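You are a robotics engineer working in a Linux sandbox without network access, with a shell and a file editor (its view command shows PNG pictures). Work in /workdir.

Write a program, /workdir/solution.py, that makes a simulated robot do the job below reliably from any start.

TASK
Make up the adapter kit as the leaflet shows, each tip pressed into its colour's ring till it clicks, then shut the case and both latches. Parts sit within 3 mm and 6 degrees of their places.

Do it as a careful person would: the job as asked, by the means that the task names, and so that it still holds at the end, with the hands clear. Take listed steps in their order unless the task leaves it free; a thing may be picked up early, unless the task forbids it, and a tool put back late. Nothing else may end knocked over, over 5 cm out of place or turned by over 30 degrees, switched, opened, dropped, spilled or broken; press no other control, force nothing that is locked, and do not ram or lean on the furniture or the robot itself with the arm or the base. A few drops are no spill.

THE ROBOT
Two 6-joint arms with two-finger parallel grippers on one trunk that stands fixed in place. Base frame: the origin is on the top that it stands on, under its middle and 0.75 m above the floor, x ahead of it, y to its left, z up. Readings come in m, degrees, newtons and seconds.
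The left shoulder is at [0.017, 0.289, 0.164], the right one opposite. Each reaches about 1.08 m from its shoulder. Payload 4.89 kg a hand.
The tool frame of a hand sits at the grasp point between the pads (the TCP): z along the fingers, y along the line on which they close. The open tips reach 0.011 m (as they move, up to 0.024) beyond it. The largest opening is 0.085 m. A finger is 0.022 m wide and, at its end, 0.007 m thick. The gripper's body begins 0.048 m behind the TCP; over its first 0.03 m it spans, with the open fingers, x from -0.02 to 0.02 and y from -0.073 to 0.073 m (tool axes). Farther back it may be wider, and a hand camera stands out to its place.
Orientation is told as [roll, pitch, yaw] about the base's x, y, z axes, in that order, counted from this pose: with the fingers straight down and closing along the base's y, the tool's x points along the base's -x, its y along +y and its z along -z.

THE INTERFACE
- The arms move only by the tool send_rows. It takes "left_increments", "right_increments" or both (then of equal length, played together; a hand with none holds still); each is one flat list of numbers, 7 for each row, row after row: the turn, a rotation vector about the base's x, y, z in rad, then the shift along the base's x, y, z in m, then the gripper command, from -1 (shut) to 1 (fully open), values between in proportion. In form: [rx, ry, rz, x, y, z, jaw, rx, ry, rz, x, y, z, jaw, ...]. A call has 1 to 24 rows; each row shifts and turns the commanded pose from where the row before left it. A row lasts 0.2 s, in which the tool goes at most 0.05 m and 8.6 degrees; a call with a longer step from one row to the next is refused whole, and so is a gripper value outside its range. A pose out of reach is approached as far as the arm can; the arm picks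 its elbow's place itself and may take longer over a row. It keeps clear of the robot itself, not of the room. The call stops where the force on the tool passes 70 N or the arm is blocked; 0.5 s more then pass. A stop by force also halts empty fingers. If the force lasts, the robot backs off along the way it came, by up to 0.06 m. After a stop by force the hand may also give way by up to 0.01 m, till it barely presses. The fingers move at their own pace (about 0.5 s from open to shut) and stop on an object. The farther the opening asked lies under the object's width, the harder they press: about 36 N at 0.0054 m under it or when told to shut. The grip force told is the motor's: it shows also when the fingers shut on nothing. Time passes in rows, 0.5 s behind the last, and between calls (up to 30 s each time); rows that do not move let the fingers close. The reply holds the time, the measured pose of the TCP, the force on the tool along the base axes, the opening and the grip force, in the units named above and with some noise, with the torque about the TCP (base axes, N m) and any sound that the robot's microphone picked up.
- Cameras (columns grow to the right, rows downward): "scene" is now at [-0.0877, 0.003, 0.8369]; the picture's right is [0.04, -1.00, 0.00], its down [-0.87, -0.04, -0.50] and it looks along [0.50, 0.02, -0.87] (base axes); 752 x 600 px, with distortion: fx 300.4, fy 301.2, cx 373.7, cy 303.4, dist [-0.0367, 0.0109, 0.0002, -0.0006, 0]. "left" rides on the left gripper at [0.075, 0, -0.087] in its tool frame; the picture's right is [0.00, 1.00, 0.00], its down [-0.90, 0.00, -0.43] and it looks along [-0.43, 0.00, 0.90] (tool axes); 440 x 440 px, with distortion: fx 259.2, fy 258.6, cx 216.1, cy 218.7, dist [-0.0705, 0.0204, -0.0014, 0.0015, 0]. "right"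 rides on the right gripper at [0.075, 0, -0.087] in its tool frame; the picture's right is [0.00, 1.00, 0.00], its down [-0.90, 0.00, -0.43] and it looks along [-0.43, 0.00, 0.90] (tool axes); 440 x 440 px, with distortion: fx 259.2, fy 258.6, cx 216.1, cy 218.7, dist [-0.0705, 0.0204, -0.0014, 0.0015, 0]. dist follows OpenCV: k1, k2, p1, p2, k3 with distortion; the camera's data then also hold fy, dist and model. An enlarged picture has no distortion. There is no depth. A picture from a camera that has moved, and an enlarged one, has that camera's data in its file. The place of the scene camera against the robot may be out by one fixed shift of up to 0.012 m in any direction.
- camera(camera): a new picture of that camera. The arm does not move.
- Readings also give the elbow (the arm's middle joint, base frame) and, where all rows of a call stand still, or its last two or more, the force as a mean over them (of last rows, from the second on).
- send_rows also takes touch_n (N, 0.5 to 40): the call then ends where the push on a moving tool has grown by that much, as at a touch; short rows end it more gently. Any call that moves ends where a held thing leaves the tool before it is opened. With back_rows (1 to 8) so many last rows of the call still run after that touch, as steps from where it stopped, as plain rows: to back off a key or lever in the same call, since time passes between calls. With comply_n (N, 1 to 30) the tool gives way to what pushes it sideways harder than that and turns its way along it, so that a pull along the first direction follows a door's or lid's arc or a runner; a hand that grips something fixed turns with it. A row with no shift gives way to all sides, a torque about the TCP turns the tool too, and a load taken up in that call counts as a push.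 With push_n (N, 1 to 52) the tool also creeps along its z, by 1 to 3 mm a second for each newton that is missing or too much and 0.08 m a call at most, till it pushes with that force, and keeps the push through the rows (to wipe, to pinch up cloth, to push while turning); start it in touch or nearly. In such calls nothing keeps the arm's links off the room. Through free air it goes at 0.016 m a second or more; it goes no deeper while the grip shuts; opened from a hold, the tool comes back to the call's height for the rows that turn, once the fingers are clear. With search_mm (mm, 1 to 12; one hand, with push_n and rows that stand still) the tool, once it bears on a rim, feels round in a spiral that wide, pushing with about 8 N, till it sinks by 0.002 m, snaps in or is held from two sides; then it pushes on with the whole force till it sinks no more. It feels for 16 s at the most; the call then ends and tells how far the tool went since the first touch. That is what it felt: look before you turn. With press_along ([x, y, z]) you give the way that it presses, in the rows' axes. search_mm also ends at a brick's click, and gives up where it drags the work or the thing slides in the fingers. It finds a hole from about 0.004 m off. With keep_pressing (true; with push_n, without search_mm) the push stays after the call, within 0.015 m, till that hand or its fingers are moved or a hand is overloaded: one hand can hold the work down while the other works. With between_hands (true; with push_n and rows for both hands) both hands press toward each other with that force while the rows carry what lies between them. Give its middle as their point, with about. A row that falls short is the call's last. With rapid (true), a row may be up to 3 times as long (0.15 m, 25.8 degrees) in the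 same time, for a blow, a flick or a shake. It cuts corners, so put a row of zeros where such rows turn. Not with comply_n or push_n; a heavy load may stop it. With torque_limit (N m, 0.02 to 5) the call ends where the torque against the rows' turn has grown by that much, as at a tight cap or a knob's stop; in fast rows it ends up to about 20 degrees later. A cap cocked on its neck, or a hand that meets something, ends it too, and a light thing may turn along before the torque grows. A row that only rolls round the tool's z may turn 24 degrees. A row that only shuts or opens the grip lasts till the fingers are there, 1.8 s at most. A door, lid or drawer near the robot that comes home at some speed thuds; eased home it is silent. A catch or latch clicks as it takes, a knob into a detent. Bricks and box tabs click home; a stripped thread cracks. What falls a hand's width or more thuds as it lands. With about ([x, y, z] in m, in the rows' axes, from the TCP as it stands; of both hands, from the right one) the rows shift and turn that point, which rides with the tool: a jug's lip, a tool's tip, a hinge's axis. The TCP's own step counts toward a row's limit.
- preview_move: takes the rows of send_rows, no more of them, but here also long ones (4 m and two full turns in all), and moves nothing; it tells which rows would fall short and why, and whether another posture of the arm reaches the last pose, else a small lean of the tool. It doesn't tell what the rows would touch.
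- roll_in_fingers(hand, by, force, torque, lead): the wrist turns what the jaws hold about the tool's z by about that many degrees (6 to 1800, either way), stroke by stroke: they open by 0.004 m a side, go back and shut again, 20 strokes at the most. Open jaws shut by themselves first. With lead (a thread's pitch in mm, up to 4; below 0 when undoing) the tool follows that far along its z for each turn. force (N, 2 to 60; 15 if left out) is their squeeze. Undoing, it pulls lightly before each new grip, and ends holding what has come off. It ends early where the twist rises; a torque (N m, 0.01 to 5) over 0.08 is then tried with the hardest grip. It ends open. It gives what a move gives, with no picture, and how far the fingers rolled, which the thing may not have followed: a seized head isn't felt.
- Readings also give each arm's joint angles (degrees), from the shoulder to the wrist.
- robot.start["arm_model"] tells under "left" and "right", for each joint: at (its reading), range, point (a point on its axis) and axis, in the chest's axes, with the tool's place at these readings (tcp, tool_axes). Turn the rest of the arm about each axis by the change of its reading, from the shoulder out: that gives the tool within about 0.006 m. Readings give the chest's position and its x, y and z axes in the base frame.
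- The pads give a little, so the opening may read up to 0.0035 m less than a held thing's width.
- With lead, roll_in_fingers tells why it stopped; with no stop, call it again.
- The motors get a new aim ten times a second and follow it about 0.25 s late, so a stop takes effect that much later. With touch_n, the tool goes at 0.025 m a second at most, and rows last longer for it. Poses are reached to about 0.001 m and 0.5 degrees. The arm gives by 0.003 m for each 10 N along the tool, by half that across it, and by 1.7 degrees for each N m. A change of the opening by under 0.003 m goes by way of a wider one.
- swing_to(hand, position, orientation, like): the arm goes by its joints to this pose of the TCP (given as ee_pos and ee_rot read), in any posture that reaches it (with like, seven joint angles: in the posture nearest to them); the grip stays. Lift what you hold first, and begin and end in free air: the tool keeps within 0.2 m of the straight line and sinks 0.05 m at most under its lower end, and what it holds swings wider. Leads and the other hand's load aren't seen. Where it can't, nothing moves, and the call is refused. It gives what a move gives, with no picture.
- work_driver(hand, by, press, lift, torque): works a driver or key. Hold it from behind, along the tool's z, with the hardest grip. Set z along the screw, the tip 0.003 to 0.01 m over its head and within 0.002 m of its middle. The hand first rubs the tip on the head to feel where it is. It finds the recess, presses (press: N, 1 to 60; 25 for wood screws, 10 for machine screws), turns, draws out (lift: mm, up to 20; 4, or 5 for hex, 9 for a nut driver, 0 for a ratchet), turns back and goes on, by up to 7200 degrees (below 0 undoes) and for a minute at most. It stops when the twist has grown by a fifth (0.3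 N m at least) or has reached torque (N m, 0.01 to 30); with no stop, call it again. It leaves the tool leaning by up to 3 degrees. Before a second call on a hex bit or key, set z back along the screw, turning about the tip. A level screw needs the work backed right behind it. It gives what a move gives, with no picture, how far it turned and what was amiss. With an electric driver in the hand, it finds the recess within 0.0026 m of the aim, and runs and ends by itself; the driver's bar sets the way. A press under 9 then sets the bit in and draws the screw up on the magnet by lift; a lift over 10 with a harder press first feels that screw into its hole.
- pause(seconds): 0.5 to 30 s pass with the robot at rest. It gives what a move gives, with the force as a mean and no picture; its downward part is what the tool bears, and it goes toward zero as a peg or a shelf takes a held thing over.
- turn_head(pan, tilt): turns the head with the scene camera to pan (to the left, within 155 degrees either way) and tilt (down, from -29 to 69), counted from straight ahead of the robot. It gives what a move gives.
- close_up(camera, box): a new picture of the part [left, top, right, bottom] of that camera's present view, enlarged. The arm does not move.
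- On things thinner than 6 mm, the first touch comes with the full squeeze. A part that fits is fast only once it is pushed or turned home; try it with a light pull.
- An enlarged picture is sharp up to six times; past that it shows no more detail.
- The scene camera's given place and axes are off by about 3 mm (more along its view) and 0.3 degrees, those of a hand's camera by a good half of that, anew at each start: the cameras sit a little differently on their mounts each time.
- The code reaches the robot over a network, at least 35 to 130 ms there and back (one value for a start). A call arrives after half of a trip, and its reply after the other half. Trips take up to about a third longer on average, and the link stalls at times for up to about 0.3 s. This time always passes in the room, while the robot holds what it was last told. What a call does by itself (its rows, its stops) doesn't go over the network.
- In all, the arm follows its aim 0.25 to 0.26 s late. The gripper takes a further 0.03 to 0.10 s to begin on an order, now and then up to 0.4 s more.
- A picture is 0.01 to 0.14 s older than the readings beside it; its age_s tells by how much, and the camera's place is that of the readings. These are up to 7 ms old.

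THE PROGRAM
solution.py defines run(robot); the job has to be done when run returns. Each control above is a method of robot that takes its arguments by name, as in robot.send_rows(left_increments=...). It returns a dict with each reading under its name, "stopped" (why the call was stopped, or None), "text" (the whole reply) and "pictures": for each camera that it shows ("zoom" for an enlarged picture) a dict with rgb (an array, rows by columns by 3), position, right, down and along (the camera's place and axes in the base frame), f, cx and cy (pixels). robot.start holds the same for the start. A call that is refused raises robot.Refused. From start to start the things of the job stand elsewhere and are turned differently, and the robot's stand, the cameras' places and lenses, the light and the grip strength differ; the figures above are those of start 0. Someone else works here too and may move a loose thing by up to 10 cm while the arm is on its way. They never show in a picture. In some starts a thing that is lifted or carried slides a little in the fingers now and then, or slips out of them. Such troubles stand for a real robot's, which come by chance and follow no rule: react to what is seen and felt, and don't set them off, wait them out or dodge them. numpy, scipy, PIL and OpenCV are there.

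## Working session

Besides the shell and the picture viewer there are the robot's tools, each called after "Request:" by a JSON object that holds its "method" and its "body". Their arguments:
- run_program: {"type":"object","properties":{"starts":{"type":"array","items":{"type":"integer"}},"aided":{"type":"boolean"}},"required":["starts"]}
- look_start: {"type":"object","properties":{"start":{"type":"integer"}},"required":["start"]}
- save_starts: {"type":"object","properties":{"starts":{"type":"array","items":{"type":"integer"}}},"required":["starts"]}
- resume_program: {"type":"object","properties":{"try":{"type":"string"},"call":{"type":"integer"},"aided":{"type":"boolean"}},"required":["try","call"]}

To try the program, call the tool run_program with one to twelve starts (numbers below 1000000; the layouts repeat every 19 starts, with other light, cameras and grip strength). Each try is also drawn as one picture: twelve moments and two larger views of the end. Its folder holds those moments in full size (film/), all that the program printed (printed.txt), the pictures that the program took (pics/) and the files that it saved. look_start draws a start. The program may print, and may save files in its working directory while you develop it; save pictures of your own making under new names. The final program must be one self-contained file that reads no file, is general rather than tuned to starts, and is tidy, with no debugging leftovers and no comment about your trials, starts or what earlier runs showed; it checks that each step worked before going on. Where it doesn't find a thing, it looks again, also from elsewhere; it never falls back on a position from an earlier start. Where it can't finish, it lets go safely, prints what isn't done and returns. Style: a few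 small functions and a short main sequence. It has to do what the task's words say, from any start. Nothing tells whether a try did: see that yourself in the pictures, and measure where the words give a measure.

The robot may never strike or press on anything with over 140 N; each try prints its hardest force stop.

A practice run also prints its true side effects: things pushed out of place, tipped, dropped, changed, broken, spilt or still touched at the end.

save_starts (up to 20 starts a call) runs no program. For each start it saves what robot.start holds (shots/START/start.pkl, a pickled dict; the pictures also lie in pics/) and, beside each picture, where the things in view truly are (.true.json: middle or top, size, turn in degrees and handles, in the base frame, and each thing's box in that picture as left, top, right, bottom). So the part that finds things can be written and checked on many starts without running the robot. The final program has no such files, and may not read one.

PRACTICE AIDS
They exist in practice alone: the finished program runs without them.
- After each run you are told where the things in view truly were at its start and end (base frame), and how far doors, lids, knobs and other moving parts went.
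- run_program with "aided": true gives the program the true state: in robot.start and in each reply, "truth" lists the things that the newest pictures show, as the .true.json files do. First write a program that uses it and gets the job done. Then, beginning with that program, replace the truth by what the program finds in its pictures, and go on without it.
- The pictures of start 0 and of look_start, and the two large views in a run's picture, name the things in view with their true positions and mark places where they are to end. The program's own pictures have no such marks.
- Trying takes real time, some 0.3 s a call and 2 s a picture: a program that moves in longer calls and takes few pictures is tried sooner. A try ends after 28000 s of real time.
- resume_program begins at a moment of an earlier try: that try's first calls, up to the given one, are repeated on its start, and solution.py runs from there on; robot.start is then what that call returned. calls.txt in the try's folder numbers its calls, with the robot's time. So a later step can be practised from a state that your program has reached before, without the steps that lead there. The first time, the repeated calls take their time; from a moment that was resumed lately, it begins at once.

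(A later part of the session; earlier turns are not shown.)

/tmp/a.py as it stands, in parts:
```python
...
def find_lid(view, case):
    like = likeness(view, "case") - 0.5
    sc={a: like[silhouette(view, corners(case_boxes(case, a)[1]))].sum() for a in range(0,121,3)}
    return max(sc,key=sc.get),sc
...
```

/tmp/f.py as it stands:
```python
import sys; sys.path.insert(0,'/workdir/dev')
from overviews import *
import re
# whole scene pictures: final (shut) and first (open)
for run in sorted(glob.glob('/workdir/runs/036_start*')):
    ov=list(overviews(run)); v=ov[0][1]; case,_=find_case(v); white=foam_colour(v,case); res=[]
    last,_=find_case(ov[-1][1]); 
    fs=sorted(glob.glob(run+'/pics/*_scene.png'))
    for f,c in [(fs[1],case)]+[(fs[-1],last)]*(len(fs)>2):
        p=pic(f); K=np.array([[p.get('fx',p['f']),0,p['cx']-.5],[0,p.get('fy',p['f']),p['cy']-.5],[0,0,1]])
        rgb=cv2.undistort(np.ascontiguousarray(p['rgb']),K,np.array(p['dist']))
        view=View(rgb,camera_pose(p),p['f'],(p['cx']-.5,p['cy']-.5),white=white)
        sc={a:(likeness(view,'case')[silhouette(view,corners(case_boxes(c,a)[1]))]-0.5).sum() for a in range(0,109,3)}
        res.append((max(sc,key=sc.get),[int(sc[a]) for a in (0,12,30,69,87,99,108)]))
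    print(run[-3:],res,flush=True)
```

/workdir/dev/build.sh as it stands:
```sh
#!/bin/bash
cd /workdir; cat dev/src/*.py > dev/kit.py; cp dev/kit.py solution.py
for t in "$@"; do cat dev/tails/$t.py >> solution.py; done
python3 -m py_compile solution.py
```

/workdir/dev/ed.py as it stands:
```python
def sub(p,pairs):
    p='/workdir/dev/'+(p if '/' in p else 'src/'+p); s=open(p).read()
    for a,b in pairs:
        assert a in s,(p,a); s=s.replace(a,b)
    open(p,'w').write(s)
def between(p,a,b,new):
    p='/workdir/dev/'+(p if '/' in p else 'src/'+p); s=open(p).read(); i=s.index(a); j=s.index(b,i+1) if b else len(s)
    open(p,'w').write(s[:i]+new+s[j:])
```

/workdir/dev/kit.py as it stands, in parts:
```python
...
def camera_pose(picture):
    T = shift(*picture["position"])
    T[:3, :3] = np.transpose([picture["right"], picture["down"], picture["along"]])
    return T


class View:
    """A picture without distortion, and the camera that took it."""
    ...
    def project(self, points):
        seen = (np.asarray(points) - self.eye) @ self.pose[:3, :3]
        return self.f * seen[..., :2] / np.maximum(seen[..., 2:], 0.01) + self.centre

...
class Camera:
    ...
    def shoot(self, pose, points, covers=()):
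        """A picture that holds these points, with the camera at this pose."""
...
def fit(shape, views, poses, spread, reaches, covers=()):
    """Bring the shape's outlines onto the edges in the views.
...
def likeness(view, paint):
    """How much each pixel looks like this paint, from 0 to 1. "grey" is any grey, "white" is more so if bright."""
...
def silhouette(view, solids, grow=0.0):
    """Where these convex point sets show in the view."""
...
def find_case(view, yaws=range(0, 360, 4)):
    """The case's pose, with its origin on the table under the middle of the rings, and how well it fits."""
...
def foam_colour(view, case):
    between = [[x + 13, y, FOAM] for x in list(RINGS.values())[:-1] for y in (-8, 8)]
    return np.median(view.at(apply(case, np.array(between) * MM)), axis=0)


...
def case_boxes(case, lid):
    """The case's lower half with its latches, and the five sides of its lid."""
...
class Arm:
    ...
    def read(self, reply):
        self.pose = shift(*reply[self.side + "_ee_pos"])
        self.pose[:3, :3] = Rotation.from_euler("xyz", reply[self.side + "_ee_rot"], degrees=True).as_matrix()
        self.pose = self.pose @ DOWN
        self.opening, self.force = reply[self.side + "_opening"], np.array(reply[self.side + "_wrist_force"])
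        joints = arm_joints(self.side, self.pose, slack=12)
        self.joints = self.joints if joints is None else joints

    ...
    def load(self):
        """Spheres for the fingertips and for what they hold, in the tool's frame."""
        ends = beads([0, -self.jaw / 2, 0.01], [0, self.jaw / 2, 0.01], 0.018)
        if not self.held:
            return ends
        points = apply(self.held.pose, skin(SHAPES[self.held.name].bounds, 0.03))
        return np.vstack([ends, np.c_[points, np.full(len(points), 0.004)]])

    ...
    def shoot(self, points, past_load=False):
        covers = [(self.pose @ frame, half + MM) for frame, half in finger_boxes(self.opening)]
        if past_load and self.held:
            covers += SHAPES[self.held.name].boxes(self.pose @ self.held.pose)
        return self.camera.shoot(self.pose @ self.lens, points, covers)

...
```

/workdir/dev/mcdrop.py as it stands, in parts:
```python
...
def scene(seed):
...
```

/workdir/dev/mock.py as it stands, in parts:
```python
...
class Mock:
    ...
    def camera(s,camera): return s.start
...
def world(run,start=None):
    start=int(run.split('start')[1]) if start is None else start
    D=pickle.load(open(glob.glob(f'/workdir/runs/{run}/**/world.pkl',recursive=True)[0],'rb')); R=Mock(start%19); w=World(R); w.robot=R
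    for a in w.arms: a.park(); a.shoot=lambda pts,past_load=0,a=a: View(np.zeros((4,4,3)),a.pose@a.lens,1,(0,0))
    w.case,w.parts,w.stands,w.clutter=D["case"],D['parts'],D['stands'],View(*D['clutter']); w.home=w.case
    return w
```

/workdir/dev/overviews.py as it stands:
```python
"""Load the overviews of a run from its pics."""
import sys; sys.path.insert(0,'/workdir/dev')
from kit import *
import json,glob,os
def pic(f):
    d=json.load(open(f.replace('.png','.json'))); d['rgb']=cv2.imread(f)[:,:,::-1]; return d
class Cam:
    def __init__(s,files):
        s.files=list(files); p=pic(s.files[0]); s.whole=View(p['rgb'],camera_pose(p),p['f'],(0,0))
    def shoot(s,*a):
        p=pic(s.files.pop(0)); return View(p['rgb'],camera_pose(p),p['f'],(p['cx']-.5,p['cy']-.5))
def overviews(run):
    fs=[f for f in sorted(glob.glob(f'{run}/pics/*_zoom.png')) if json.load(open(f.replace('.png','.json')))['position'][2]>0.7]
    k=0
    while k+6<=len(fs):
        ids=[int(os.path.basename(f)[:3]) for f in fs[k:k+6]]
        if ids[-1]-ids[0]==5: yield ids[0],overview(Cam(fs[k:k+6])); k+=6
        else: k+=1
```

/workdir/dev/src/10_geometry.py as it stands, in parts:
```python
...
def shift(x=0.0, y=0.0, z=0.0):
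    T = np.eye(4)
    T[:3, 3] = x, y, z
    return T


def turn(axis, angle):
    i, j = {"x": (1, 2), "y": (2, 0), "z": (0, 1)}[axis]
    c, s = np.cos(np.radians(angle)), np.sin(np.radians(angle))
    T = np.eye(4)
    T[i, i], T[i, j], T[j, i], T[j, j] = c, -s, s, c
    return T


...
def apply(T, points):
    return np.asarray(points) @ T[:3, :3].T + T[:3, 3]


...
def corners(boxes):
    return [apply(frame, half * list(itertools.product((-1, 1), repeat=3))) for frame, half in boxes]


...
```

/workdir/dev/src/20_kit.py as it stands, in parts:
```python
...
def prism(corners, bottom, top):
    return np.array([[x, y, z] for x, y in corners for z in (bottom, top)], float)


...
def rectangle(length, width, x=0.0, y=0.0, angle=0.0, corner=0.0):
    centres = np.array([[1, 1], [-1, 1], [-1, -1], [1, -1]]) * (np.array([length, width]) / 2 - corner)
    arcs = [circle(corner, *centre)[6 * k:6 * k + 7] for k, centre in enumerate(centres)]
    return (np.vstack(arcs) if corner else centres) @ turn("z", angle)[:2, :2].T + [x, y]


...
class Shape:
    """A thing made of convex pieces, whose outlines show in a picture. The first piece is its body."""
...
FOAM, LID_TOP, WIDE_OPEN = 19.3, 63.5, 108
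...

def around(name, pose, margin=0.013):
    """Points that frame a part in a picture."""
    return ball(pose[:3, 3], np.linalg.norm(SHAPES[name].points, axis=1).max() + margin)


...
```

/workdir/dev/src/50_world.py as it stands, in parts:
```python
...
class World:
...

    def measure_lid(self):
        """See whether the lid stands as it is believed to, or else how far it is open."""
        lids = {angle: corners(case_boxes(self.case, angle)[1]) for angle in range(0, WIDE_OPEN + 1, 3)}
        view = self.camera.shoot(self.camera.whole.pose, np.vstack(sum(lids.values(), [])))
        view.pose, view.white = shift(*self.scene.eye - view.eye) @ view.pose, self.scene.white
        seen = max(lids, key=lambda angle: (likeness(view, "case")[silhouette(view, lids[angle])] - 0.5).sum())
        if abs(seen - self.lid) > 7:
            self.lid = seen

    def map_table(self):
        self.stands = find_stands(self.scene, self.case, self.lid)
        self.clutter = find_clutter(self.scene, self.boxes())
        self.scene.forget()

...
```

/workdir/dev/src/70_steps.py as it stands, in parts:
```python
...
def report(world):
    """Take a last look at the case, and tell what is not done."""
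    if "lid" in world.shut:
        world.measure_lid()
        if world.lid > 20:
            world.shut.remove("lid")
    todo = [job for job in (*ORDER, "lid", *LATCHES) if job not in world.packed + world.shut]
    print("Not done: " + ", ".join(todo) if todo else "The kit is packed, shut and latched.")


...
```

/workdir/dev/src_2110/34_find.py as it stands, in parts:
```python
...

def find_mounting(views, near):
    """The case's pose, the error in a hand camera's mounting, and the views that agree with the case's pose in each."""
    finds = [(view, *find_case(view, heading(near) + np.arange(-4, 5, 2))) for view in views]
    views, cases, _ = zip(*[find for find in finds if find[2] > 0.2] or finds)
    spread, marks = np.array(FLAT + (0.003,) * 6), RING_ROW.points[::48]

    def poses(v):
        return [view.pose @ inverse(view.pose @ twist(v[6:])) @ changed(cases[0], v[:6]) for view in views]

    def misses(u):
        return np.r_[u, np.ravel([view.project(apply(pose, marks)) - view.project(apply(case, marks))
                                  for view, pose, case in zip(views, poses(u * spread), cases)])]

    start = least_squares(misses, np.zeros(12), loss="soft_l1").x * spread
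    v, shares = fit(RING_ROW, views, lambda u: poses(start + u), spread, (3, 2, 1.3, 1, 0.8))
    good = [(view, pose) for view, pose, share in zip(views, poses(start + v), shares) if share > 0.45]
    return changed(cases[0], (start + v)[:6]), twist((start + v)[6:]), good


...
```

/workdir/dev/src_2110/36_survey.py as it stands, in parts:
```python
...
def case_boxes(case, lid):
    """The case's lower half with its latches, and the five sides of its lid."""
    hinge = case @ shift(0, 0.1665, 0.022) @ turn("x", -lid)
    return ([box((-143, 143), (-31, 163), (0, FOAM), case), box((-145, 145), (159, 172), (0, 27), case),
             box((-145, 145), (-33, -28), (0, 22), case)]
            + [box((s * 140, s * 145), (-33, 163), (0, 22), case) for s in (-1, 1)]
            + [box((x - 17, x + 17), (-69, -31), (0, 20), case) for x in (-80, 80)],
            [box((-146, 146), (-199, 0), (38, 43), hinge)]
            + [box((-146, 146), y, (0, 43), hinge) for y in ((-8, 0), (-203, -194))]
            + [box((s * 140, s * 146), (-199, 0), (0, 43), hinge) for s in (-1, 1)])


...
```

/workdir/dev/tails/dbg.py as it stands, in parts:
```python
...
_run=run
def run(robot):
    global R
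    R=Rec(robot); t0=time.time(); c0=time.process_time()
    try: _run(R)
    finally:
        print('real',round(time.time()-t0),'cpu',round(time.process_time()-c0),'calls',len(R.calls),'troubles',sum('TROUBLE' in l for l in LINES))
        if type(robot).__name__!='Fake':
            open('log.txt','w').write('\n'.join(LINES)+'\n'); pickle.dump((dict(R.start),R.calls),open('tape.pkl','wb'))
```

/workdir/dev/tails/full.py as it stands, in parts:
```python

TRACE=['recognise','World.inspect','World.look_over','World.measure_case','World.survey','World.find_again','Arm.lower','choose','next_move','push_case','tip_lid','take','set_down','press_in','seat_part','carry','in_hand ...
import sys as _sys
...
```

```bash
cd /workdir/dev; export OMP_NUM_THREADS=1; cat > /tmp/g.py <<'E'
import sys; sys.path.insert(0,'/workdir/dev')
from overviews import *
ims=[]
for n in (100,101,107,110):
    run=f'/workdir/runs/036_start{n}'
    _,v=next(overviews(run)); case,_=find_case(v); white=foam_colour(v,case)
    fs=sorted(glob.glob(run+'/pics/*_scene.png'))
    for f,a in ((fs[1],108),(fs[-1],0)):
        p=pic(f); K=np.array([[p['f'],0,p['cx']-.5],[0,p.get('fy',p['f']),p['cy']-.5],[0,0,1]])
        rgb=cv2.undistort(np.ascontiguousarray(p['rgb']),K,np.array(p['dist']))
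        view=View(rgb,camera_pose(p),p['f'],(p['cx']-.5,p['cy']-.5),white=white)
        c=view.project(apply(case,[0,0.13,0.08])).astype(int); sl=np.s_[c[1]-85:c[1]+95,c[0]-90:c[0]+90]
        m=silhouette(view,corners(case_boxes(case,a)[1])); e=m&~ndimage.binary_erosion(m)
        A=np.clip(rgb[:,:,::-1]*(190/white.mean()),0,255).astype('uint8'); B=np.dstack([likeness(view,'case')*255]*3).astype('uint8'); B[e]=(0,0,255)
        ims+= [cv2.resize(x[sl],None,fx=2.2,fy=2.2) for x in (A,B)]
cv2.imwrite('/workdir/out/o.png',np.vstack([np.hstack(ims[k:k+4]) for k in range(0,16,4)]))
E
python3 /tmp/g.py
```

```text
(no output)
```

View /workdir/out/o.png

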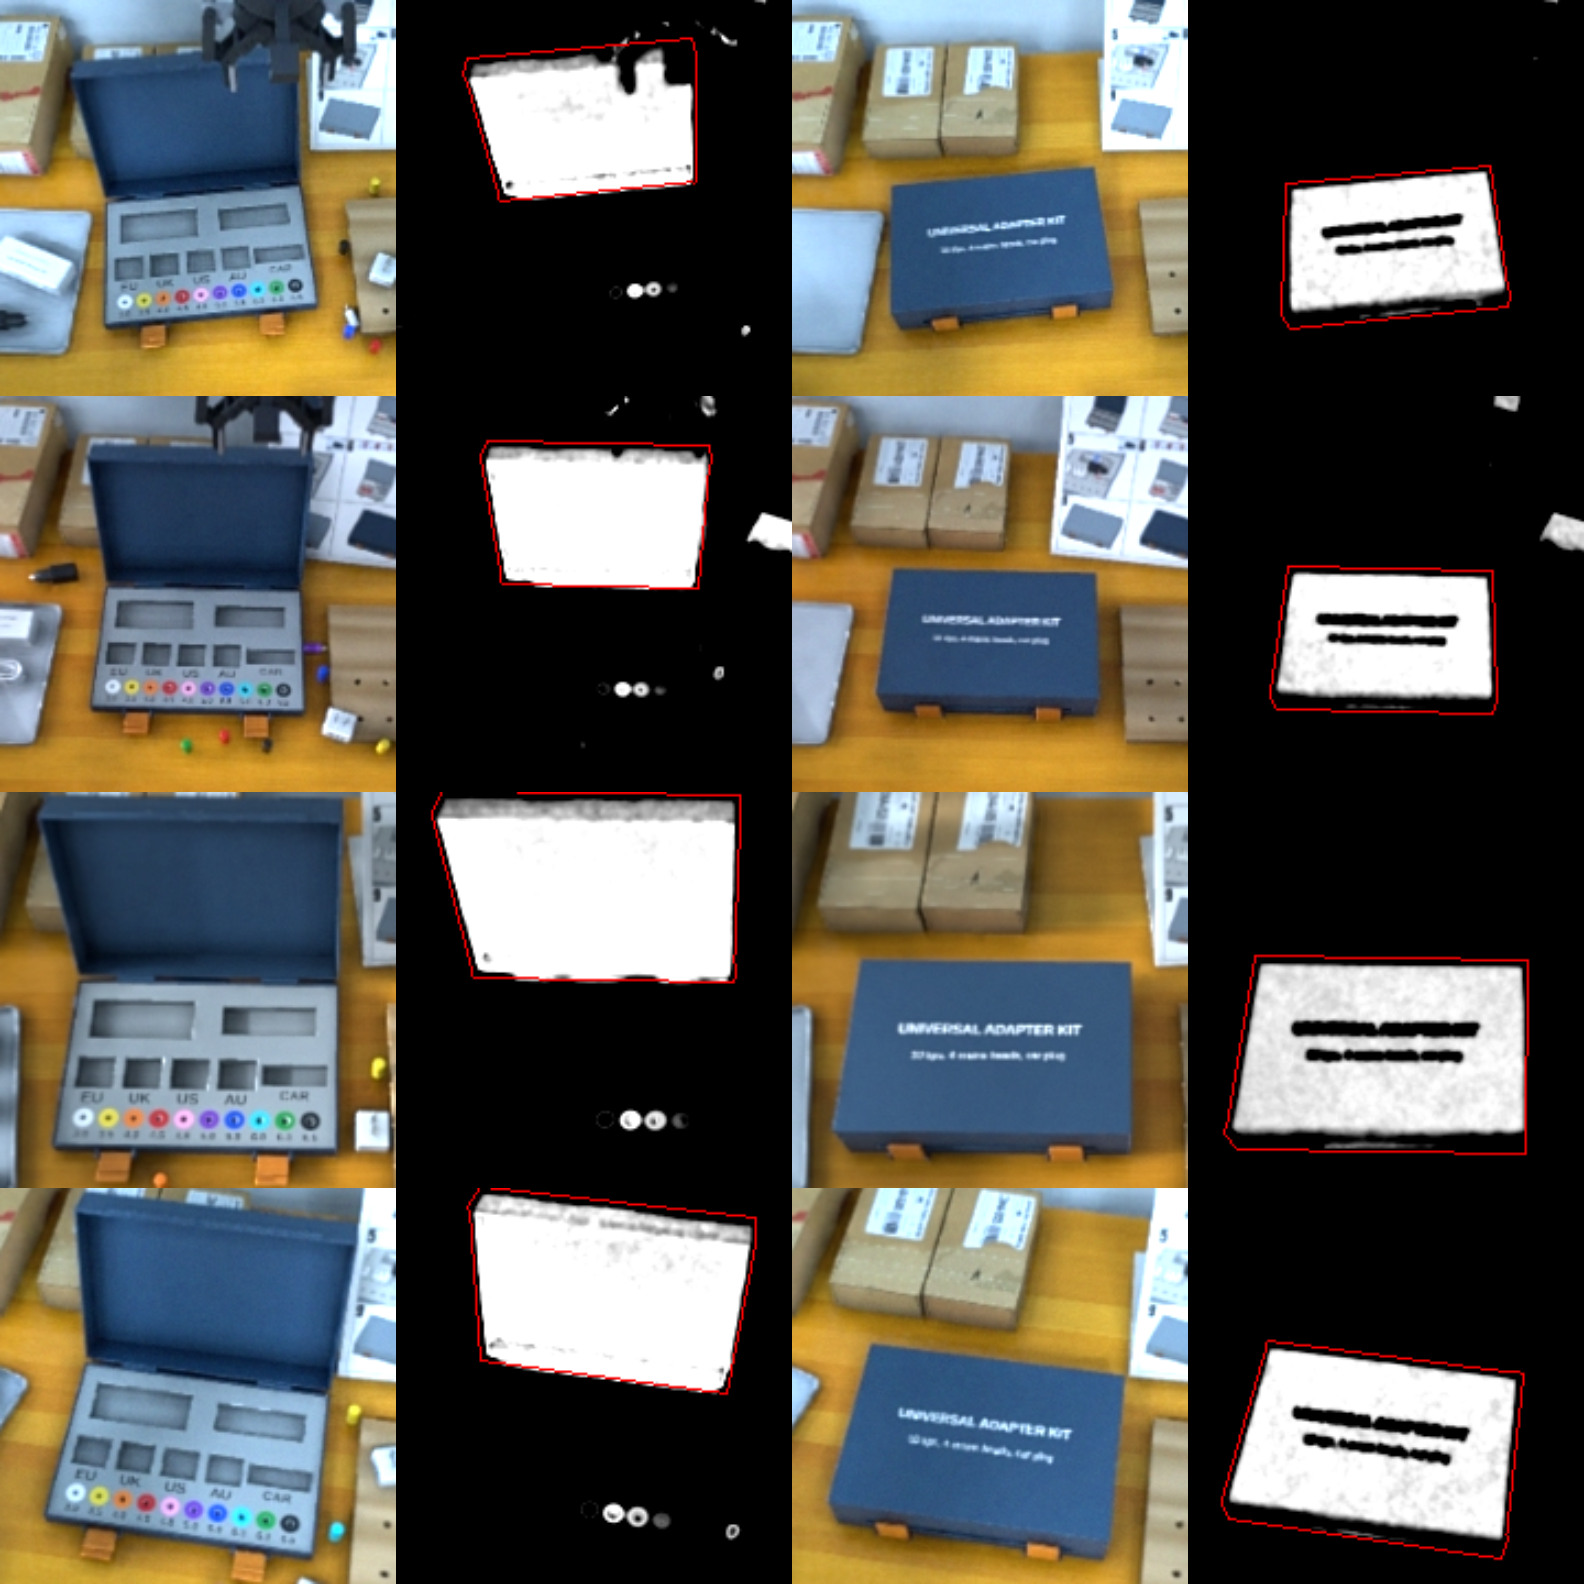

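```bash
cd /workdir/dev; export OMP_NUM_THREADS=1; python3 - <<'E'
from ed import *
sub('20_kit.py',[("HOLES = ","LID = Shape(prism(rectangle(286, 194.5, 0, -100.8), 0, LID_TOP - 22))  # about its hinge\nHOLES = "),
("def around(name","""def lid_pose(case, angle):
    return case @ shift(0, 0.1665, 0.022) @ turn("x", -angle)


def around(name""")])
sub('36_survey.py',[('hinge = case @ shift(0, 0.1665, 0.022) @ turn("x", -lid)','hinge = lid_pose(case, lid)')])
sub('34_find.py',[("def find_mounting(",'''def find_lid(view, case):
    """How far the lid stands open."""
    blue = likeness(view, "case") - 0.3
    rough = max(range(0, WIDE_OPEN + 1, 4),
                key=lambda angle: blue[silhouette(view, [apply(lid_pose(case, angle), LID.points)])].sum())
    (more,), _ = fit(LID, [view], lambda v: [lid_pose(case, rough + v[0])], (6,), (14, 9, 6, 4))
    return min(rough + more, WIDE_OPEN)


def find_mounting(''')])
between('50_world.py',"    def measure_lid","    def map_table",'''    def measure_lid(self):
        """See whether the lid stands as it is believed to, or else how far it is open."""
        sweep = np.vstack([apply(lid_pose(self.case, angle), 1.2 * LID.points) for angle in (0, 55, WIDE_OPEN)])
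        view = self.camera.shoot(self.camera.whole.pose, sweep)
        view.pose, view.white = shift(*self.scene.eye - view.eye) @ view.pose, self.scene.white
        seen = find_lid(view, self.case)
        self.lid = seen if abs(seen - self.lid) > (6 if self.lid else 15) else self.lid

''')
sub('70_steps.py',[("        if world.lid > 20:\n","        if world.lid:\n")])
E
./build.sh; awk 'length>120' src/*.py
python3 - <<'E'
import re
s=open('/tmp/f.py').read()
s=s[:s.index("        sc={")]+"        res.append(round(find_lid(view,c),1))\n    print(run[-3:],res,flush=True)\n"
s+='''
p=pic('/workdir/runs/037_start104/pics/450_scene.png'); _,v=next(overviews('/workdir/runs/036_start104')); case,_=find_case(v)
K=np.array([[p['f'],0,p['cx']-.5],[0,p.get('fy',p['f']),p['cy']-.5],[0,0,1]])
view=View(cv2.undistort(np.ascontiguousarray(p['rgb']),K,np.array(p['dist'])),camera_pose(p),p['f'],(p['cx']-.5,p['cy']-.5),white=foam_colour(v,case))
print('tipped',find_lid(view,case))
for i,o in overviews('/workdir/runs/036_start104'):
    o.white=view.white; print(i,find_lid(o,find_case(o)[0]))
'''
open('/tmp/f.py','w').write(s)
E
python3 /tmp/f.py
```

```text
100 [np.float64(107.1), np.float64(8.8)]
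101 [108, np.float64(9.5)]
102 [108, np.float64(9.5)]
103 [np.float64(107.3), np.float64(9.6)]
104 [108]
105 [108, np.float64(8.5)]
106 [108, np.float64(8.8)]
107 [108, np.float64(9.1)]
108 [108, np.float64(8.8)]
109 [np.float64(107.9), np.float64(7.3)]
110 [np.float64(107.7), np.float64(7.6)]
111 [np.float64(107.7), np.float64(8.6)]
tipped 88.8194758104811
7 108
452 108
478 108
528 107.2379436664326
539 107.29607722202365
550 107.44712696198275
```

```bash
cd /workdir/dev; export OMP_NUM_THREADS=1; python3 - <<'E'
from ed import *
sub('50_world.py',[("        self.lid = seen if abs(seen - self.lid) > (6 if self.lid else 15) else self.lid\n","        if abs(seen - self.lid) > (6 if self.lid else 20):  # near shut, the angle hardly shows from above\n            self.lid = seen\n")])
sub('tails/full.py',[("'find_shut_case',","'find_shut_case','find_lid',")])
sub('tails/dbg.py',[("    try: _run(R)\n","""    try:
        _run(R)
        if type(robot).__name__!='Fake':
            for c in ('left','right','scene'): r=R.camera(camera=c)
            print([(t['name'],{k:v for k,v in t.items() if k in ('angle','position','at','turned_to','value','joint','state','now')} or t) for t in r.get('truth') or [] if 'kit case lid' in t['name'] or 'latch' in t['name']])
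""")])
E
./build.sh full dbg; awk 'length>120' src/*.py; python3 - <<'E'
import json,glob
for f in glob.glob('/workdir/shots/*/pics/*.true.json'):
    for t in json.load(open(f))['things']:
        if 'latch' in t['name']: print(t); raise SystemExit
E
timeout 560 python3 evalflow.py 9 3
```

```text
3 cpu 35s rows 442+1785 calls 259 {}
9 cpu 212s rows 629+1804 calls 284 {'look_over': 2}
```

Request:
{"method": "run_program", "body": {"starts": [104,123,142,161,117,112,113,114], "aided": true}}

```text
start 104: the program ran to its end; ended at 1445 s after 550 calls; force stops 0; side effects: none; picture: runs/039_start104/film.png
truly, at the start (base frame, m): kit case middle [0.275, 0.067, 0.011], turned 165.0 degrees; white power brick middle [0.425, 0.309, 0.019], turned -88.0 degrees; tied white lead middle [0.356, 0.304, 0.016], turned -91.0 degrees; black car plug middle [0.27, 0.336, 0.016], turned 93.0 degrees; slant pin mains head middle [0.451, -0.211, 0.028], turned -69.0 degrees; round pin mains head middle [0.383, -0.178, 0.041], turned -90.0 degrees; flat pin mains head middle [0.307, -0.409, 0.018], turned 131.0 degrees; three pin mains head middle [0.395, -0.391, 0.021], turned -154.0 degrees; white barrel tip middle [0.454, -0.375, 0.006], turned 179.0 degrees; yellow barrel tip middle [0.43, -0.443, 0.017], turned -159.0 degrees; orange barrel tip middle [0.425, -0.106, 0.017], turned 118.0 degrees; red barrel tip middle [0.465, -0.054, 0.017], turned 119.0 degrees; purple barrel tip middle [0.21, -0.22, 0.017], turned -146.0 degrees; blue barrel tip middle [0.201, -0.19, 0.017], turned -77.0 degrees; teal barrel tip middle [0.205, -0.27, 0.017], turned -123.0 degrees; green barrel tip middle [0.395, -0.11, 0.006], turned 176.0 degrees
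truly, at the end (base frame, m): kit case middle [0.256, 0.071, 0.011], turned 166.0 degrees
the fingers did not get hold of the white
the fingers did not get hold of the white
the fingers did not get hold of the white
The kit is packed, shut and latched.
[]
real 2201 cpu 759 calls 550 troubles 6

start 123: the program ran to its end; ended at 1389 s after 517 calls; force stops 0; side effects: none; picture: runs/039_start123/film.png
truly, at the start (base frame, m): kit case middle [0.275, 0.067, 0.011], turned 165.0 degrees; white power brick middle [0.425, 0.309, 0.019], turned -88.0 degrees; tied white lead middle [0.356, 0.304, 0.016], turned -91.0 degrees; black car plug middle [0.27, 0.336, 0.016], turned 93.0 degrees; slant pin mains head middle [0.451, -0.211, 0.028], turned -69.0 degrees; round pin mains head middle [0.383, -0.178, 0.041], turned -89.0 degrees; flat pin mains head middle [0.307, -0.409, 0.018], turned 131.0 degrees; three pin mains head middle [0.395, -0.391, 0.021], turned -154.0 degrees; white barrel tip middle [0.454, -0.375, 0.006], turned 179.0 degrees; yellow barrel tip middle [0.43, -0.443, 0.017], turned -159.0 degrees; orange barrel tip middle [0.425, -0.106, 0.017], turned 118.0 degrees; red barrel tip middle [0.465, -0.054, 0.017], turned 119.0 degrees; pink barrel tip middle [0.21, -0.304, 0.017], turned 131.0 degrees; purple barrel tip middle [0.21, -0.22, 0.017], turned -146.0 degrees; blue barrel tip middle [0.201, -0.19, 0.017], turned -77.0 degrees; teal barrel tip middle [0.205, -0.27, 0.017], turned -123.0 degrees
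truly, at the end (base frame, m): kit case middle [0.257, 0.071, 0.011], turned 166.0 degrees
The kit is packed, shut and latched.
[]
real 2130 cpu 707 calls 517 troubles 0

start 142: the program ran to its end; ended at 1396 s after 532 calls; force stops 0; side effects: none; picture: runs/039_start142/film.png
truly, at the start (base frame, m): kit case middle [0.275, 0.067, 0.011], turned 165.0 degrees; white power brick middle [0.425, 0.309, 0.019], turned -88.0 degrees; tied white lead middle [0.356, 0.304, 0.016], turned -91.0 degrees; black car plug middle [0.27, 0.336, 0.016], turned 93.0 degrees; slant pin mains head middle [0.451, -0.211, 0.028], turned -69.0 degrees; round pin mains head middle [0.383, -0.178, 0.041], turned -90.0 degrees; flat pin mains head middle [0.307, -0.409, 0.018], turned 131.0 degrees; three pin mains head middle [0.395, -0.391, 0.021], turned -154.0 degrees; white barrel tip middle [0.454, -0.375, 0.006], turned 179.0 degrees; yellow barrel tip middle [0.43, -0.443, 0.017], turned -159.0 degrees; orange barrel tip middle [0.425, -0.106, 0.017], turned 118.0 degrees; red barrel tip middle [0.465, -0.054, 0.017], turned 119.0 degrees; purple barrel tip middle [0.21, -0.22, 0.017], turned -146.0 degrees; blue barrel tip middle [0.201, -0.19, 0.017], turned -77.0 degrees; teal barrel tip middle [0.205, -0.27, 0.017], turned -123.0 degrees; green barrel tip middle [0.395, -0.11, 0.006], turned 176.0 degrees
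truly, at the end (base frame, m): kit case middle [0.257, 0.071, 0.011], turned 166.0 degrees
the UK has moved
the car plug has moved
The kit is packed, shut and latched.
[]
real 2200 cpu 724 calls 532 troubles 4

start 161: the program ran to its end; ended at 1266 s after 511 calls; force stops 0; side effects: none; picture: runs/039_start161/film.png
truly, at the start (base frame, m): kit case middle [0.275, 0.067, 0.011], turned 165.0 degrees; white power brick middle [0.425, 0.309, 0.019], turned -88.0 degrees; tied white lead middle [0.356, 0.304, 0.016], turned -91.0 degrees; black car plug middle [0.27, 0.336, 0.016], turned 93.0 degrees; slant pin mains head middle [0.451, -0.211, 0.028], turned -69.0 degrees; round pin mains head middle [0.383, -0.178, 0.041], turned -90.0 degrees; flat pin mains head middle [0.307, -0.409, 0.018], turned 131.0 degrees; three pin mains head middle [0.395, -0.391, 0.021], turned -154.0 degrees; white barrel tip middle [0.454, -0.375, 0.006], turned 179.0 degrees; yellow barrel tip middle [0.43, -0.443, 0.017], turned -159.0 degrees; orange barrel tip middle [0.425, -0.106, 0.017], turned 118.0 degrees; red barrel tip middle [0.465, -0.054, 0.017], turned 119.0 degrees; purple barrel tip middle [0.21, -0.22, 0.017], turned -146.0 degrees; blue barrel tip middle [0.201, -0.19, 0.017], turned -77.0 degrees; teal barrel tip middle [0.205, -0.27, 0.017], turned -123.0 degrees; green barrel tip middle [0.395, -0.11, 0.006], turned 176.0 degrees
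truly, at the end (base frame, m): kit case middle [0.253, 0.071, 0.011], turned 166.0 degrees
The kit is packed, shut and latched.
[]
real 2025 cpu 687 calls 511 troubles 0

start 117: the program ran to its end; ended at 761 s after 388 calls; force stops 0; side effects: none; picture: runs/039_start117/film.png
truly, at the start (base frame, m): kit case middle [0.367, 0.067, 0.011], turned 85.0 degrees; white power brick middle [0.416, 0.36, 0.019], turned -96.0 degrees; tied white lead middle [0.347, 0.364, 0.016], turned -99.0 degrees; black car plug middle [0.257, 0.339, 0.016], turned 87.0 degrees; slant pin mains head middle [0.416, -0.242, 0.035], turned 2.0 degrees; round pin mains head middle [0.428, -0.415, 0.025], turned -65.0 degrees; flat pin mains head middle [0.199, -0.228, 0.026], turned 34.0 degrees; three pin mains head middle [0.403, -0.138, 0.037], turned 164.0 degrees; white barrel tip middle [0.205, -0.284, 0.006], turned -82.0 degrees; yellow barrel tip middle [0.46, -0.278, 0.017], turned -162.0 degrees; red barrel tip middle [0.214, -0.115, 0.017], turned 126.0 degrees; pink barrel tip middle [0.314, -0.416, 0.017], turned 122.0 degrees; purple barrel tip middle [0.309, -0.29, 0.023], turned 40.0 degrees; blue barrel tip middle [0.32, -0.467, 0.017], turned -56.0 degrees; green barrel tip middle [0.383, -0.385, 0.017], turned -56.0 degrees; black barrel tip middle [0.339, -0.377, 0.017], turned 69.0 degrees
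truly, at the end (base frame, m): kit case middle [0.366, 0.068, 0.011], turned 85.0 degrees
The kit is packed, shut and latched.
[]
real 774 cpu 82 calls 388 troubles 0

start 112: the program ran to its end; ended at 716 s after 372 calls; force stops 0; side effects: none; picture: runs/039_start112/film.png
truly, at the start (base frame, m): kit case middle [0.355, 0.05, 0.011], turned -90.0 degrees; white power brick middle [0.401, 0.369, 0.019], turned -74.0 degrees; tied white lead middle [0.298, 0.338, 0.016], turned 61.0 degrees; black car plug middle [0.219, 0.423, 0.012], turned -163.0 degrees; slant pin mains head middle [0.451, -0.146, 0.028], turned 37.0 degrees; round pin mains head middle [0.414, -0.298, 0.041], turned 137.0 degrees; three pin mains head middle [0.331, -0.239, 0.037], turned -95.0 degrees; white barrel tip middle [0.255, -0.213, 0.023], turned -143.0 degrees; yellow barrel tip middle [0.45, -0.354, 0.017], turned -95.0 degrees; orange barrel tip middle [0.363, -0.464, 0.017], turned -55.0 degrees; red barrel tip middle [0.308, -0.383, 0.017], turned 123.0 degrees; purple barrel tip middle [0.356, -0.115, 0.017], turned -7.0 degrees; blue barrel tip middle [0.224, 0.023, 0.017], turned -155.0 degrees; teal barrel tip middle [0.206, -0.176, 0.017], turned -70.0 degrees; green barrel tip middle [0.486, -0.317, 0.017], turned 156.0 degrees; black barrel tip middle [0.246, -0.116, 0.017], turned 104.0 degrees
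truly, at the end (base frame, m): kit case middle [0.355, 0.049, 0.011], turned -89.0 degrees
The kit is packed, shut and latched.
[]
real 765 cpu 79 calls 372 troubles 0

start 113: the program ran to its end; ended at 737 s after 406 calls; force stops 0; side effects: none; picture: runs/039_start113/film.png
truly, at the start (base frame, m): kit case middle [0.355, 0.1, 0.011], turned -90.0 degrees; white power brick middle [0.429, 0.402, 0.019], turned -78.0 degrees; black car plug middle [0.281, 0.356, 0.016], turned -88.0 degrees; slant pin mains head middle [0.458, -0.214, 0.024], turned -90.0 degrees; round pin mains head middle [0.296, -0.195, 0.041], turned -60.0 degrees; three pin mains head middle [0.351, -0.29, 0.037], turned 80.0 degrees; white barrel tip middle [0.271, -0.411, 0.006], turned 109.0 degrees; yellow barrel tip middle [0.388, -0.068, 0.017], turned -46.0 degrees; orange barrel tip middle [0.311, -0.078, 0.017], turned 0.0 degrees; red barrel tip middle [0.374, -0.341, 0.017], turned 123.0 degrees; pink barrel tip middle [0.341, -0.064, 0.006], turned -3.0 degrees; purple barrel tip middle [0.227, -0.037, 0.017], turned -24.0 degrees; blue barrel tip middle [0.215, -0.227, 0.017], turned -83.0 degrees; teal barrel tip middle [0.208, -0.159, 0.006], turned 79.0 degrees; green barrel tip middle [0.328, -0.369, 0.017], turned 109.0 degrees; black barrel tip middle [0.201, -0.098, 0.017], turned 128.0 degrees
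truly, at the end (base frame, m): kit case middle [0.356, 0.1, 0.011], turned -90.0 degrees
The kit is packed, shut and latched.
[]
real 812 cpu 90 calls 406 troubles 0

start 114: the program ran to its end; ended at 962 s after 461 calls; force stops 0; side effects: none; picture: runs/039_start114/film.png
truly, at the start (base frame, m): kit case middle [0.31, 0.126, 0.011], turned -92.0 degrees; white power brick middle [0.346, 0.375, 0.019], turned -89.0 degrees; tied white lead middle [0.277, 0.371, 0.016], turned -92.0 degrees; slant pin mains head middle [0.161, 0.124, 0.019], turned 11.0 degrees; flat pin mains head middle [0.198, -0.065, 0.025], turned -91.0 degrees; three pin mains head middle [0.351, -0.313, 0.037], turned 65.0 degrees; white barrel tip middle [0.381, -0.402, 0.006], turned 62.0 degrees; yellow barrel tip middle [0.154, 0.025, 0.017], turned -30.0 degrees; red barrel tip middle [0.398, -0.195, 0.017], turned -25.0 degrees; pink barrel tip middle [0.158, -0.177, 0.017], turned -16.0 degrees; purple barrel tip middle [0.26, -0.2, 0.023], turned -90.0 degrees; blue barrel tip middle [0.398, -0.074, 0.017], turned -140.0 degrees; teal barrel tip middle [0.306, -0.325, 0.017], turned 171.0 degrees; green barrel tip middle [0.409, -0.333, 0.017], turned -110.0 degrees; black barrel tip middle [0.149, 0.056, 0.006], turned 99.0 degrees; kit case lid middle [0.476, 0.121, 0.109], turned to 108.0 degrees (shut 0.0, open 108.0)
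truly, at the end (base frame, m): kit case middle [0.31, 0.126, 0.011], turned -91.0 degrees
truly, parts that move: kit case lid turns from 0 (shut) to 108 (open) degrees: 108 at the start, -0 to 108 on the way, -0 at the end; left orange latch turns from 0 (shut) to 80 (open) degrees: 80 at the start, 0.2 to 80 on the way, 0.2 at the end; right orange latch turns from 0 (shut) to 80 (open) degrees: 80 at the start, -0 to 80 on the way, -0 at the end
the yellow has slipped out of the fingers
The kit is packed, shut and latched.
[]
real 1014 cpu 155 calls 461 troubles 3
```

```bash
cd /workdir/dev; export OMP_NUM_THREADS=1; ./build.sh; python3 final_truth.py '039*' 2>&1 | cut -c1-250 | tail -20; grep -h find_lid ../runs/039*/log.txt | cut -c1-60 | tr '\n' ';'; echo; f=../runs/039_start104/log.txt; a=$(grep -n "TROUBLE" $f | head -1 | cut -d: -f1); sed -n "$((a-28)),$((a+75))p" $f | grep -v "fit shows\|rate " | cut -c1-200
```

```text
039_start104 16 {}
039_start112 17 {}
039_start113 17 {'green': ([0.0, 0.0, 1.7], 0, 0)}
039_start114 17 {'brick': ([-0.0, 2.3, -0.3], 0, 0.0), 'car plug': ([1.3, 2.8, 0.3], 0, 1.0)}
039_start117 17 {}
039_start123 16 {}
039_start142 16 {}
039_start161 16 {}
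 433 1134 find_lid (_,[290.3 126.8 -0.0 y165 t0]) -> 88.949 ; 460 1223 find_lid (_,[269.0 132.3 -0.0 y165 t0]) -> 94.752 ; 488 1320 find_lid (_,[269.0 132.3 -0.0 y165 t0]) -> 71.55 ; 547 1444 find_lid (_,[271.0 130.3 -0.0 y166 t0]) -> 1.105 ; 369  715 find_lid (_,[290.9 49.0 -0.0 y-90 t0]) -> 11.137 ; 403  737 find_lid (_,[293.2 100.3 -0.0 y-90 t0]) -> 10.708 ; 458  961 find_lid (_,[248.5 127.4 -0.0 y-92 t0]) -> 10.128 ; 385  761 find_lid (_,[426.9 62.4 -0.0 y85 t0]) -> 0.747 ; 400 1075 find_lid (_,[290.3 126.6 -0.0 y166 t0]) -> 89.119 ; 427 1163 find_lid (_,[269.0 132.0 -0.0 y166 t0]) -> 96.693 ; 455 1262 find_lid (_,[269.0 132.0 -0.0 y166 t0]) -> 71.879 ; 514 1389 find_lid (_,[271.3 130.2 -0.0 y166 t0]) -> 0.592 ; 421 1089 find_lid (_,[290.8 126.7 -0.0 y165 t0]) -> 88.58 ; 448 1180 find_lid (_,[272.5 130.5 -0.0 y166 t0]) -> 93.347 ; 476 1278 find_lid (_,[272.5 130.5 -0.0 y166 t0]) -> 71.131 ; 529 1395 find_lid (_,[272.5 130.5 -0.0 y166 t0]) -> 0.732 ; 392  950 find_lid (_,[288.3 126.7 0.0 y165 t0]) -> 88.074 ; 419 1038 find_lid (_,[267.0 132.2 0.0 y165 t0]) -> 96.552 ; 447 1137 find_lid (_,[267.0 132.2 0.0 y165 t0]) -> 70.918 ; 508 1265 find_lid (_,[268.2 131.5 0.0 y166 t0]) -> 1.053 ;
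 280  634     play r 11 {'touch_n': 3} True miss [0.1, 0.2, 0.2] F [0.2, 0.3, 0.6] open 0.0258
 280  634 lower (right,[429.4 -443.2 36.8 y152 t180],3) -> 0.0 
 282  637 take (_,yellow,Plan(right 0.6+0.6+2.3 p0 w12 o26)) -> None 
 284  645 carry (right,yellow,[46.092, 22.963, 99.036, 121.999, 90.0, 60.643]) -> None 
 285  645     fit line_up case [0.2, 0.3, -0.0] [0.0, 0.0, -0.1] [0.81] truth-belief [0.3, 0.2] yaw 165.0/165.4
 285  645     hand yellow [0.0, 0.0, 0.0] truth-belief [0.8, -0.5, 0.1] tilt 0/0 yaw -145.0/-15
 285  645 in_hand (right,yellow,_) -> None 
 287  650     send_rows {'touch_n': 10} stopped: None ['heard: snap']
 287  650     play r 16 {'touch_n': 10} True miss [-0.2, -0.0, 3.1] F [-1.5, -1.8, 5.3] open 0.0125
 287  650 lower (right,[378.3 103.9 45.7 y165 t180],10) -> 0.0 
 287  650 press_in (right,yellow,[378.3 103.9 45.7 y165 t180]) -> True 
 290  652 seat_part (_,right,yellow,_) -> None 
 290  652 move_part (_,(yellow,white)) -> None 8s
 290  652 put_back (_) -> None 
 290  652 choose (_,white) -> (Plan(right 5.0+4.5+1.2 p60 w12 o17),False) 8s
 290  652 choose (_,white) -> (Plan(right 8.0+0.8+1.3 p90 w33 o47),False) 8s
 290  652 next_move (_,(white)) -> (white,Plan(right 5.0+4.5+1.2 p60 w12 o17),False) 15s
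 290  652 tip_lid (_,(white),_) -> False 
 295  679     play r 11 {'touch_n': 3} True miss [0.5, 0.4, 0.0] F [0.2, -0.5, -0.1] open 0.0169
 295  679 lower (right,[453.5 -367.6 30.2 y90 t150],3) -> 0.0 
 302  689 recognise .. -> ((0.0,white,[454.7 -370.8 5.5 y-87 t91],..),0.0) 
 302  689 inspect (_,white,[453.5 -369.7 6.0 y77 t90]) -> None 
 302  689 take (_,white,Plan(right 5.0+4.5+1.2 p60 w12 o17)) TROUBLE the fingers did not get hold of the white
 302  689 move_part (_,(white)) TROUBLE the fingers did not get hold of the white
 302  689 put_back (_) -> None 
 309  694 look_over (_) -> None 4s
 313  708 recognise .. -> ((0.0,white,[451.4 -369.0 26.5 y0 t5],..),0.0) 
 313  708 inspect (_,white,[453.5 -369.7 25.0 y0 t0]) -> None 
 317  722 recognise .. -> ((0.568,white,[504.7 -283.8 5.9 y-2 t90],..),0.232) 
 317  722     found white 0.57 truth-belief [0.5, -0.2, 0.1] tilt 90/90 yaw -1.0/-2
 317  722 inspect (_,white,[496.9 -280.2 19.0 y90 t0]) -> (0.568,white,[504.7 -283.8 5.9 y-2 t90],..) 
 317  722 survey (_,(white)) -> None 
 317  722 find_again (_,(white)) -> None 9s
 317  722 put_back (_) -> None 
 317  722 choose (_,white) -> (Plan(right 11.1+2.0+0.8 p90 w33 o47),False) 13s
 317  722 choose (_,white) -> (Plan(right 8.0+1.5+1.3 p90 w33 o47),False) 8s
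 317  722 next_move (_,(white)) -> (white,Plan(right 11.1+2.0+0.8 p90 w33 o47),False) 21s
 317  722 tip_lid (_,(white),_) -> False 
 321  752     play r 11 {'touch_n': 3} True miss [0.0, 0.4, 0.1] F [0.4, 0.3, -0.6] open 0.0469
 321  752 lower (right,[494.1 -288.4 26.7 y178 t160],3) -> 0.0 
 330  768 recognise .. -> ((0.673,white,[504.3 -288.7 5.9 y-99 t90],..),0.309) 
 330  768     found white 0.67 truth-belief [0.7, -0.3, 0.1] tilt 90/90 yaw 1.0/-99
 330  768 inspect (_,white,[504.7 -283.8 5.9 y-2 t90]) -> (0.673,white,[504.3 -288.7 5.9 y-99 t90],..) 
 330  768 take (_,white,Plan(right 11.1+2.0+0.8 p90 w33 o47)) TROUBLE the fingers did not get hold of the white
 330  768 move_part (_,(white)) TROUBLE the fingers did not get hold of the white
 330  768 put_back (_) -> None 
 330  768 choose (_,white) -> (Plan(right 9.7+3.4+0.9 p90 w33 o47),False) 13s
 330  768 choose (_,white) -> (Plan(right 9.7+1.5+1.3 p90 w33 o47),False) 9s
 330  768 next_move (_,(white)) -> (white,Plan(right 9.7+3.4+0.9 p90 w33 o47),False) 21s
 330  768 tip_lid (_,(white),_) -> False 
 336  806     play r 11 {'touch_n': 3} True miss [1.1, 0.1, 1.1] F [0.2, -0.2, -0.1] open 0.0469
 336  806 lower (right,[495.4 -293.7 27.1 y-180 t145],3) -> 0.001 
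 345  823 recognise .. -> ((0.621,white,[506.3 -293.7 5.9 y-171 t90],..),0.264) 
 345  823     found white 0.62 truth-belief [-0.0, -0.3, 0.1] tilt 90/90 yaw 8.0/-171
 345  823 inspect (_,white,[504.3 -288.7 5.9 y-99 t90]) -> (0.621,white,[506.3 -293.7 5.9 y-171 t90],..) 
 345  823 take (_,white,Plan(right 9.7+3.4+0.9 p90 w33 o47)) TROUBLE the fingers did not get hold of the white
 345  823 move_part (_,(white)) TROUBLE the fingers did not get hold of the white
 345  823 put_back (_) -> None 
 345  823 choose (_,white) -> (Plan(right 9.7+12.2+0.9 p90 w33 o47),False) 16s
 345  823 choose (_,white) -> (Plan(right 8.4+11.4+1.0 p90 w33 o47),False) 17s
 345  823 choose (_,white) -> (Plan(right 10.9+2.0+0.9 p90 w33 o47),False) 14s
 345  823 next_move (_,(white)) -> (white,Plan(right 9.7+12.2+0.9 p90 w33 o47),False) 47s
 345  823 tip_lid (_,(white),_) -> False 
 351  868     play r 11 {'touch_n': 3} True miss [0.2, -0.3, -0.4] F [0.1, 0.7, 0.4] open 0.0473
 351  868 lower (right,[498.3 -300.0 27.1 y-171 t145],3) -> -0.0 
 353  870 take (_,white,Plan(right 9.7+12.2+0.9 p90 w33 o47)) -> None 
 354  875 carry (right,white,[7.53, -6.717, 133.543, 123.779, 86.034, -127.576]) -> None 
 356  879     send_rows {'touch_n': 2.5} stopped: stopped in row 13 (right hand): the force on the tool changed by as much as was asked []
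 356  879     play r 13 {'touch_n': 2.5} False miss [0.2, -0.7, 3.5] F [0.6, 0.4, 0.3] open 0.0323
 356  879 lower (right,[388.0 -224.2 45.1 y-45 t175],2.5) -> 0.001 
 362  887 recognise .. -> ((0.643,white,[388.3 -231.8 22.0 y135 t90],..),0.291) 
 362  887     found white 0.64 truth-belief [0.2, 0.2, 0.0] tilt 90/90 yaw 136.0/135
 362  887 inspect (_,white,[387.2 -230.8 22.4 y-44 t90]) -> (0.643,white,[388.3 -231.8 22.0 y135 t90],..) 
 362  887 set_down (_,right,white,_) -> None 
 362  887 move_part (_,(white)) -> None 49s
 362  887 put_back (_) -> None 
 362  887 choose (_,white) -> (Plan(left 3.2+4.1+2.4 p30 w12 o26),True) 
 362  887 next_move (_,(white)) -> (white,Plan(left 3.2+4.1+2.4 p30 w12 o26),True) 
 367  903     play l 11 {'touch_n': 3} True miss [-0.0, 0.1, -0.1] F [0.4, 0.3, 0.0] open 0.0256
 367  903 lower (left,[373.5 -246.8 39.4 y45 t120],3) -> -0.0 
 369  906 take (_,white,Plan(left 3.2+4.1+2.4 p30 w12 o26)) -> None 
 371  915 carry (left,white,[39.761, 18.614, 103.943, 102.115, 112.448, 134.308]) -> None 
 372  915     fit line_up case [-0.2, 0.1, 0.0] [-0.0, -0.0, -0.1] [0.83] truth-belief [0.3, 0.2] yaw 165.0/165.4
 372  915     hand white [0.0, 0.0, 0.0] truth-belief [-0.5, -0.8, -0.5] tilt 2/0 yaw 66.0/90
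 372  915 in_hand (left,white,_) -> None 
 374  920     send_rows {'touch_n': 10} stopped: stopped in row 16 (left hand): the force on the tool changed by as much as was asked ['heard: snap']
 374  920     play l 16 {'touch_n': 10} False miss [0.5, 0.1, 3.8] F [1.1, 0.5, 1.3] open 0.0121
 374  920 lower (left,[403.6 80.1 51.3 y-90 t150],10) -> 0.001 
 374  920 press_in (left,white,[403.6 80.1 51.3 y-90 t150]) -> True 
```

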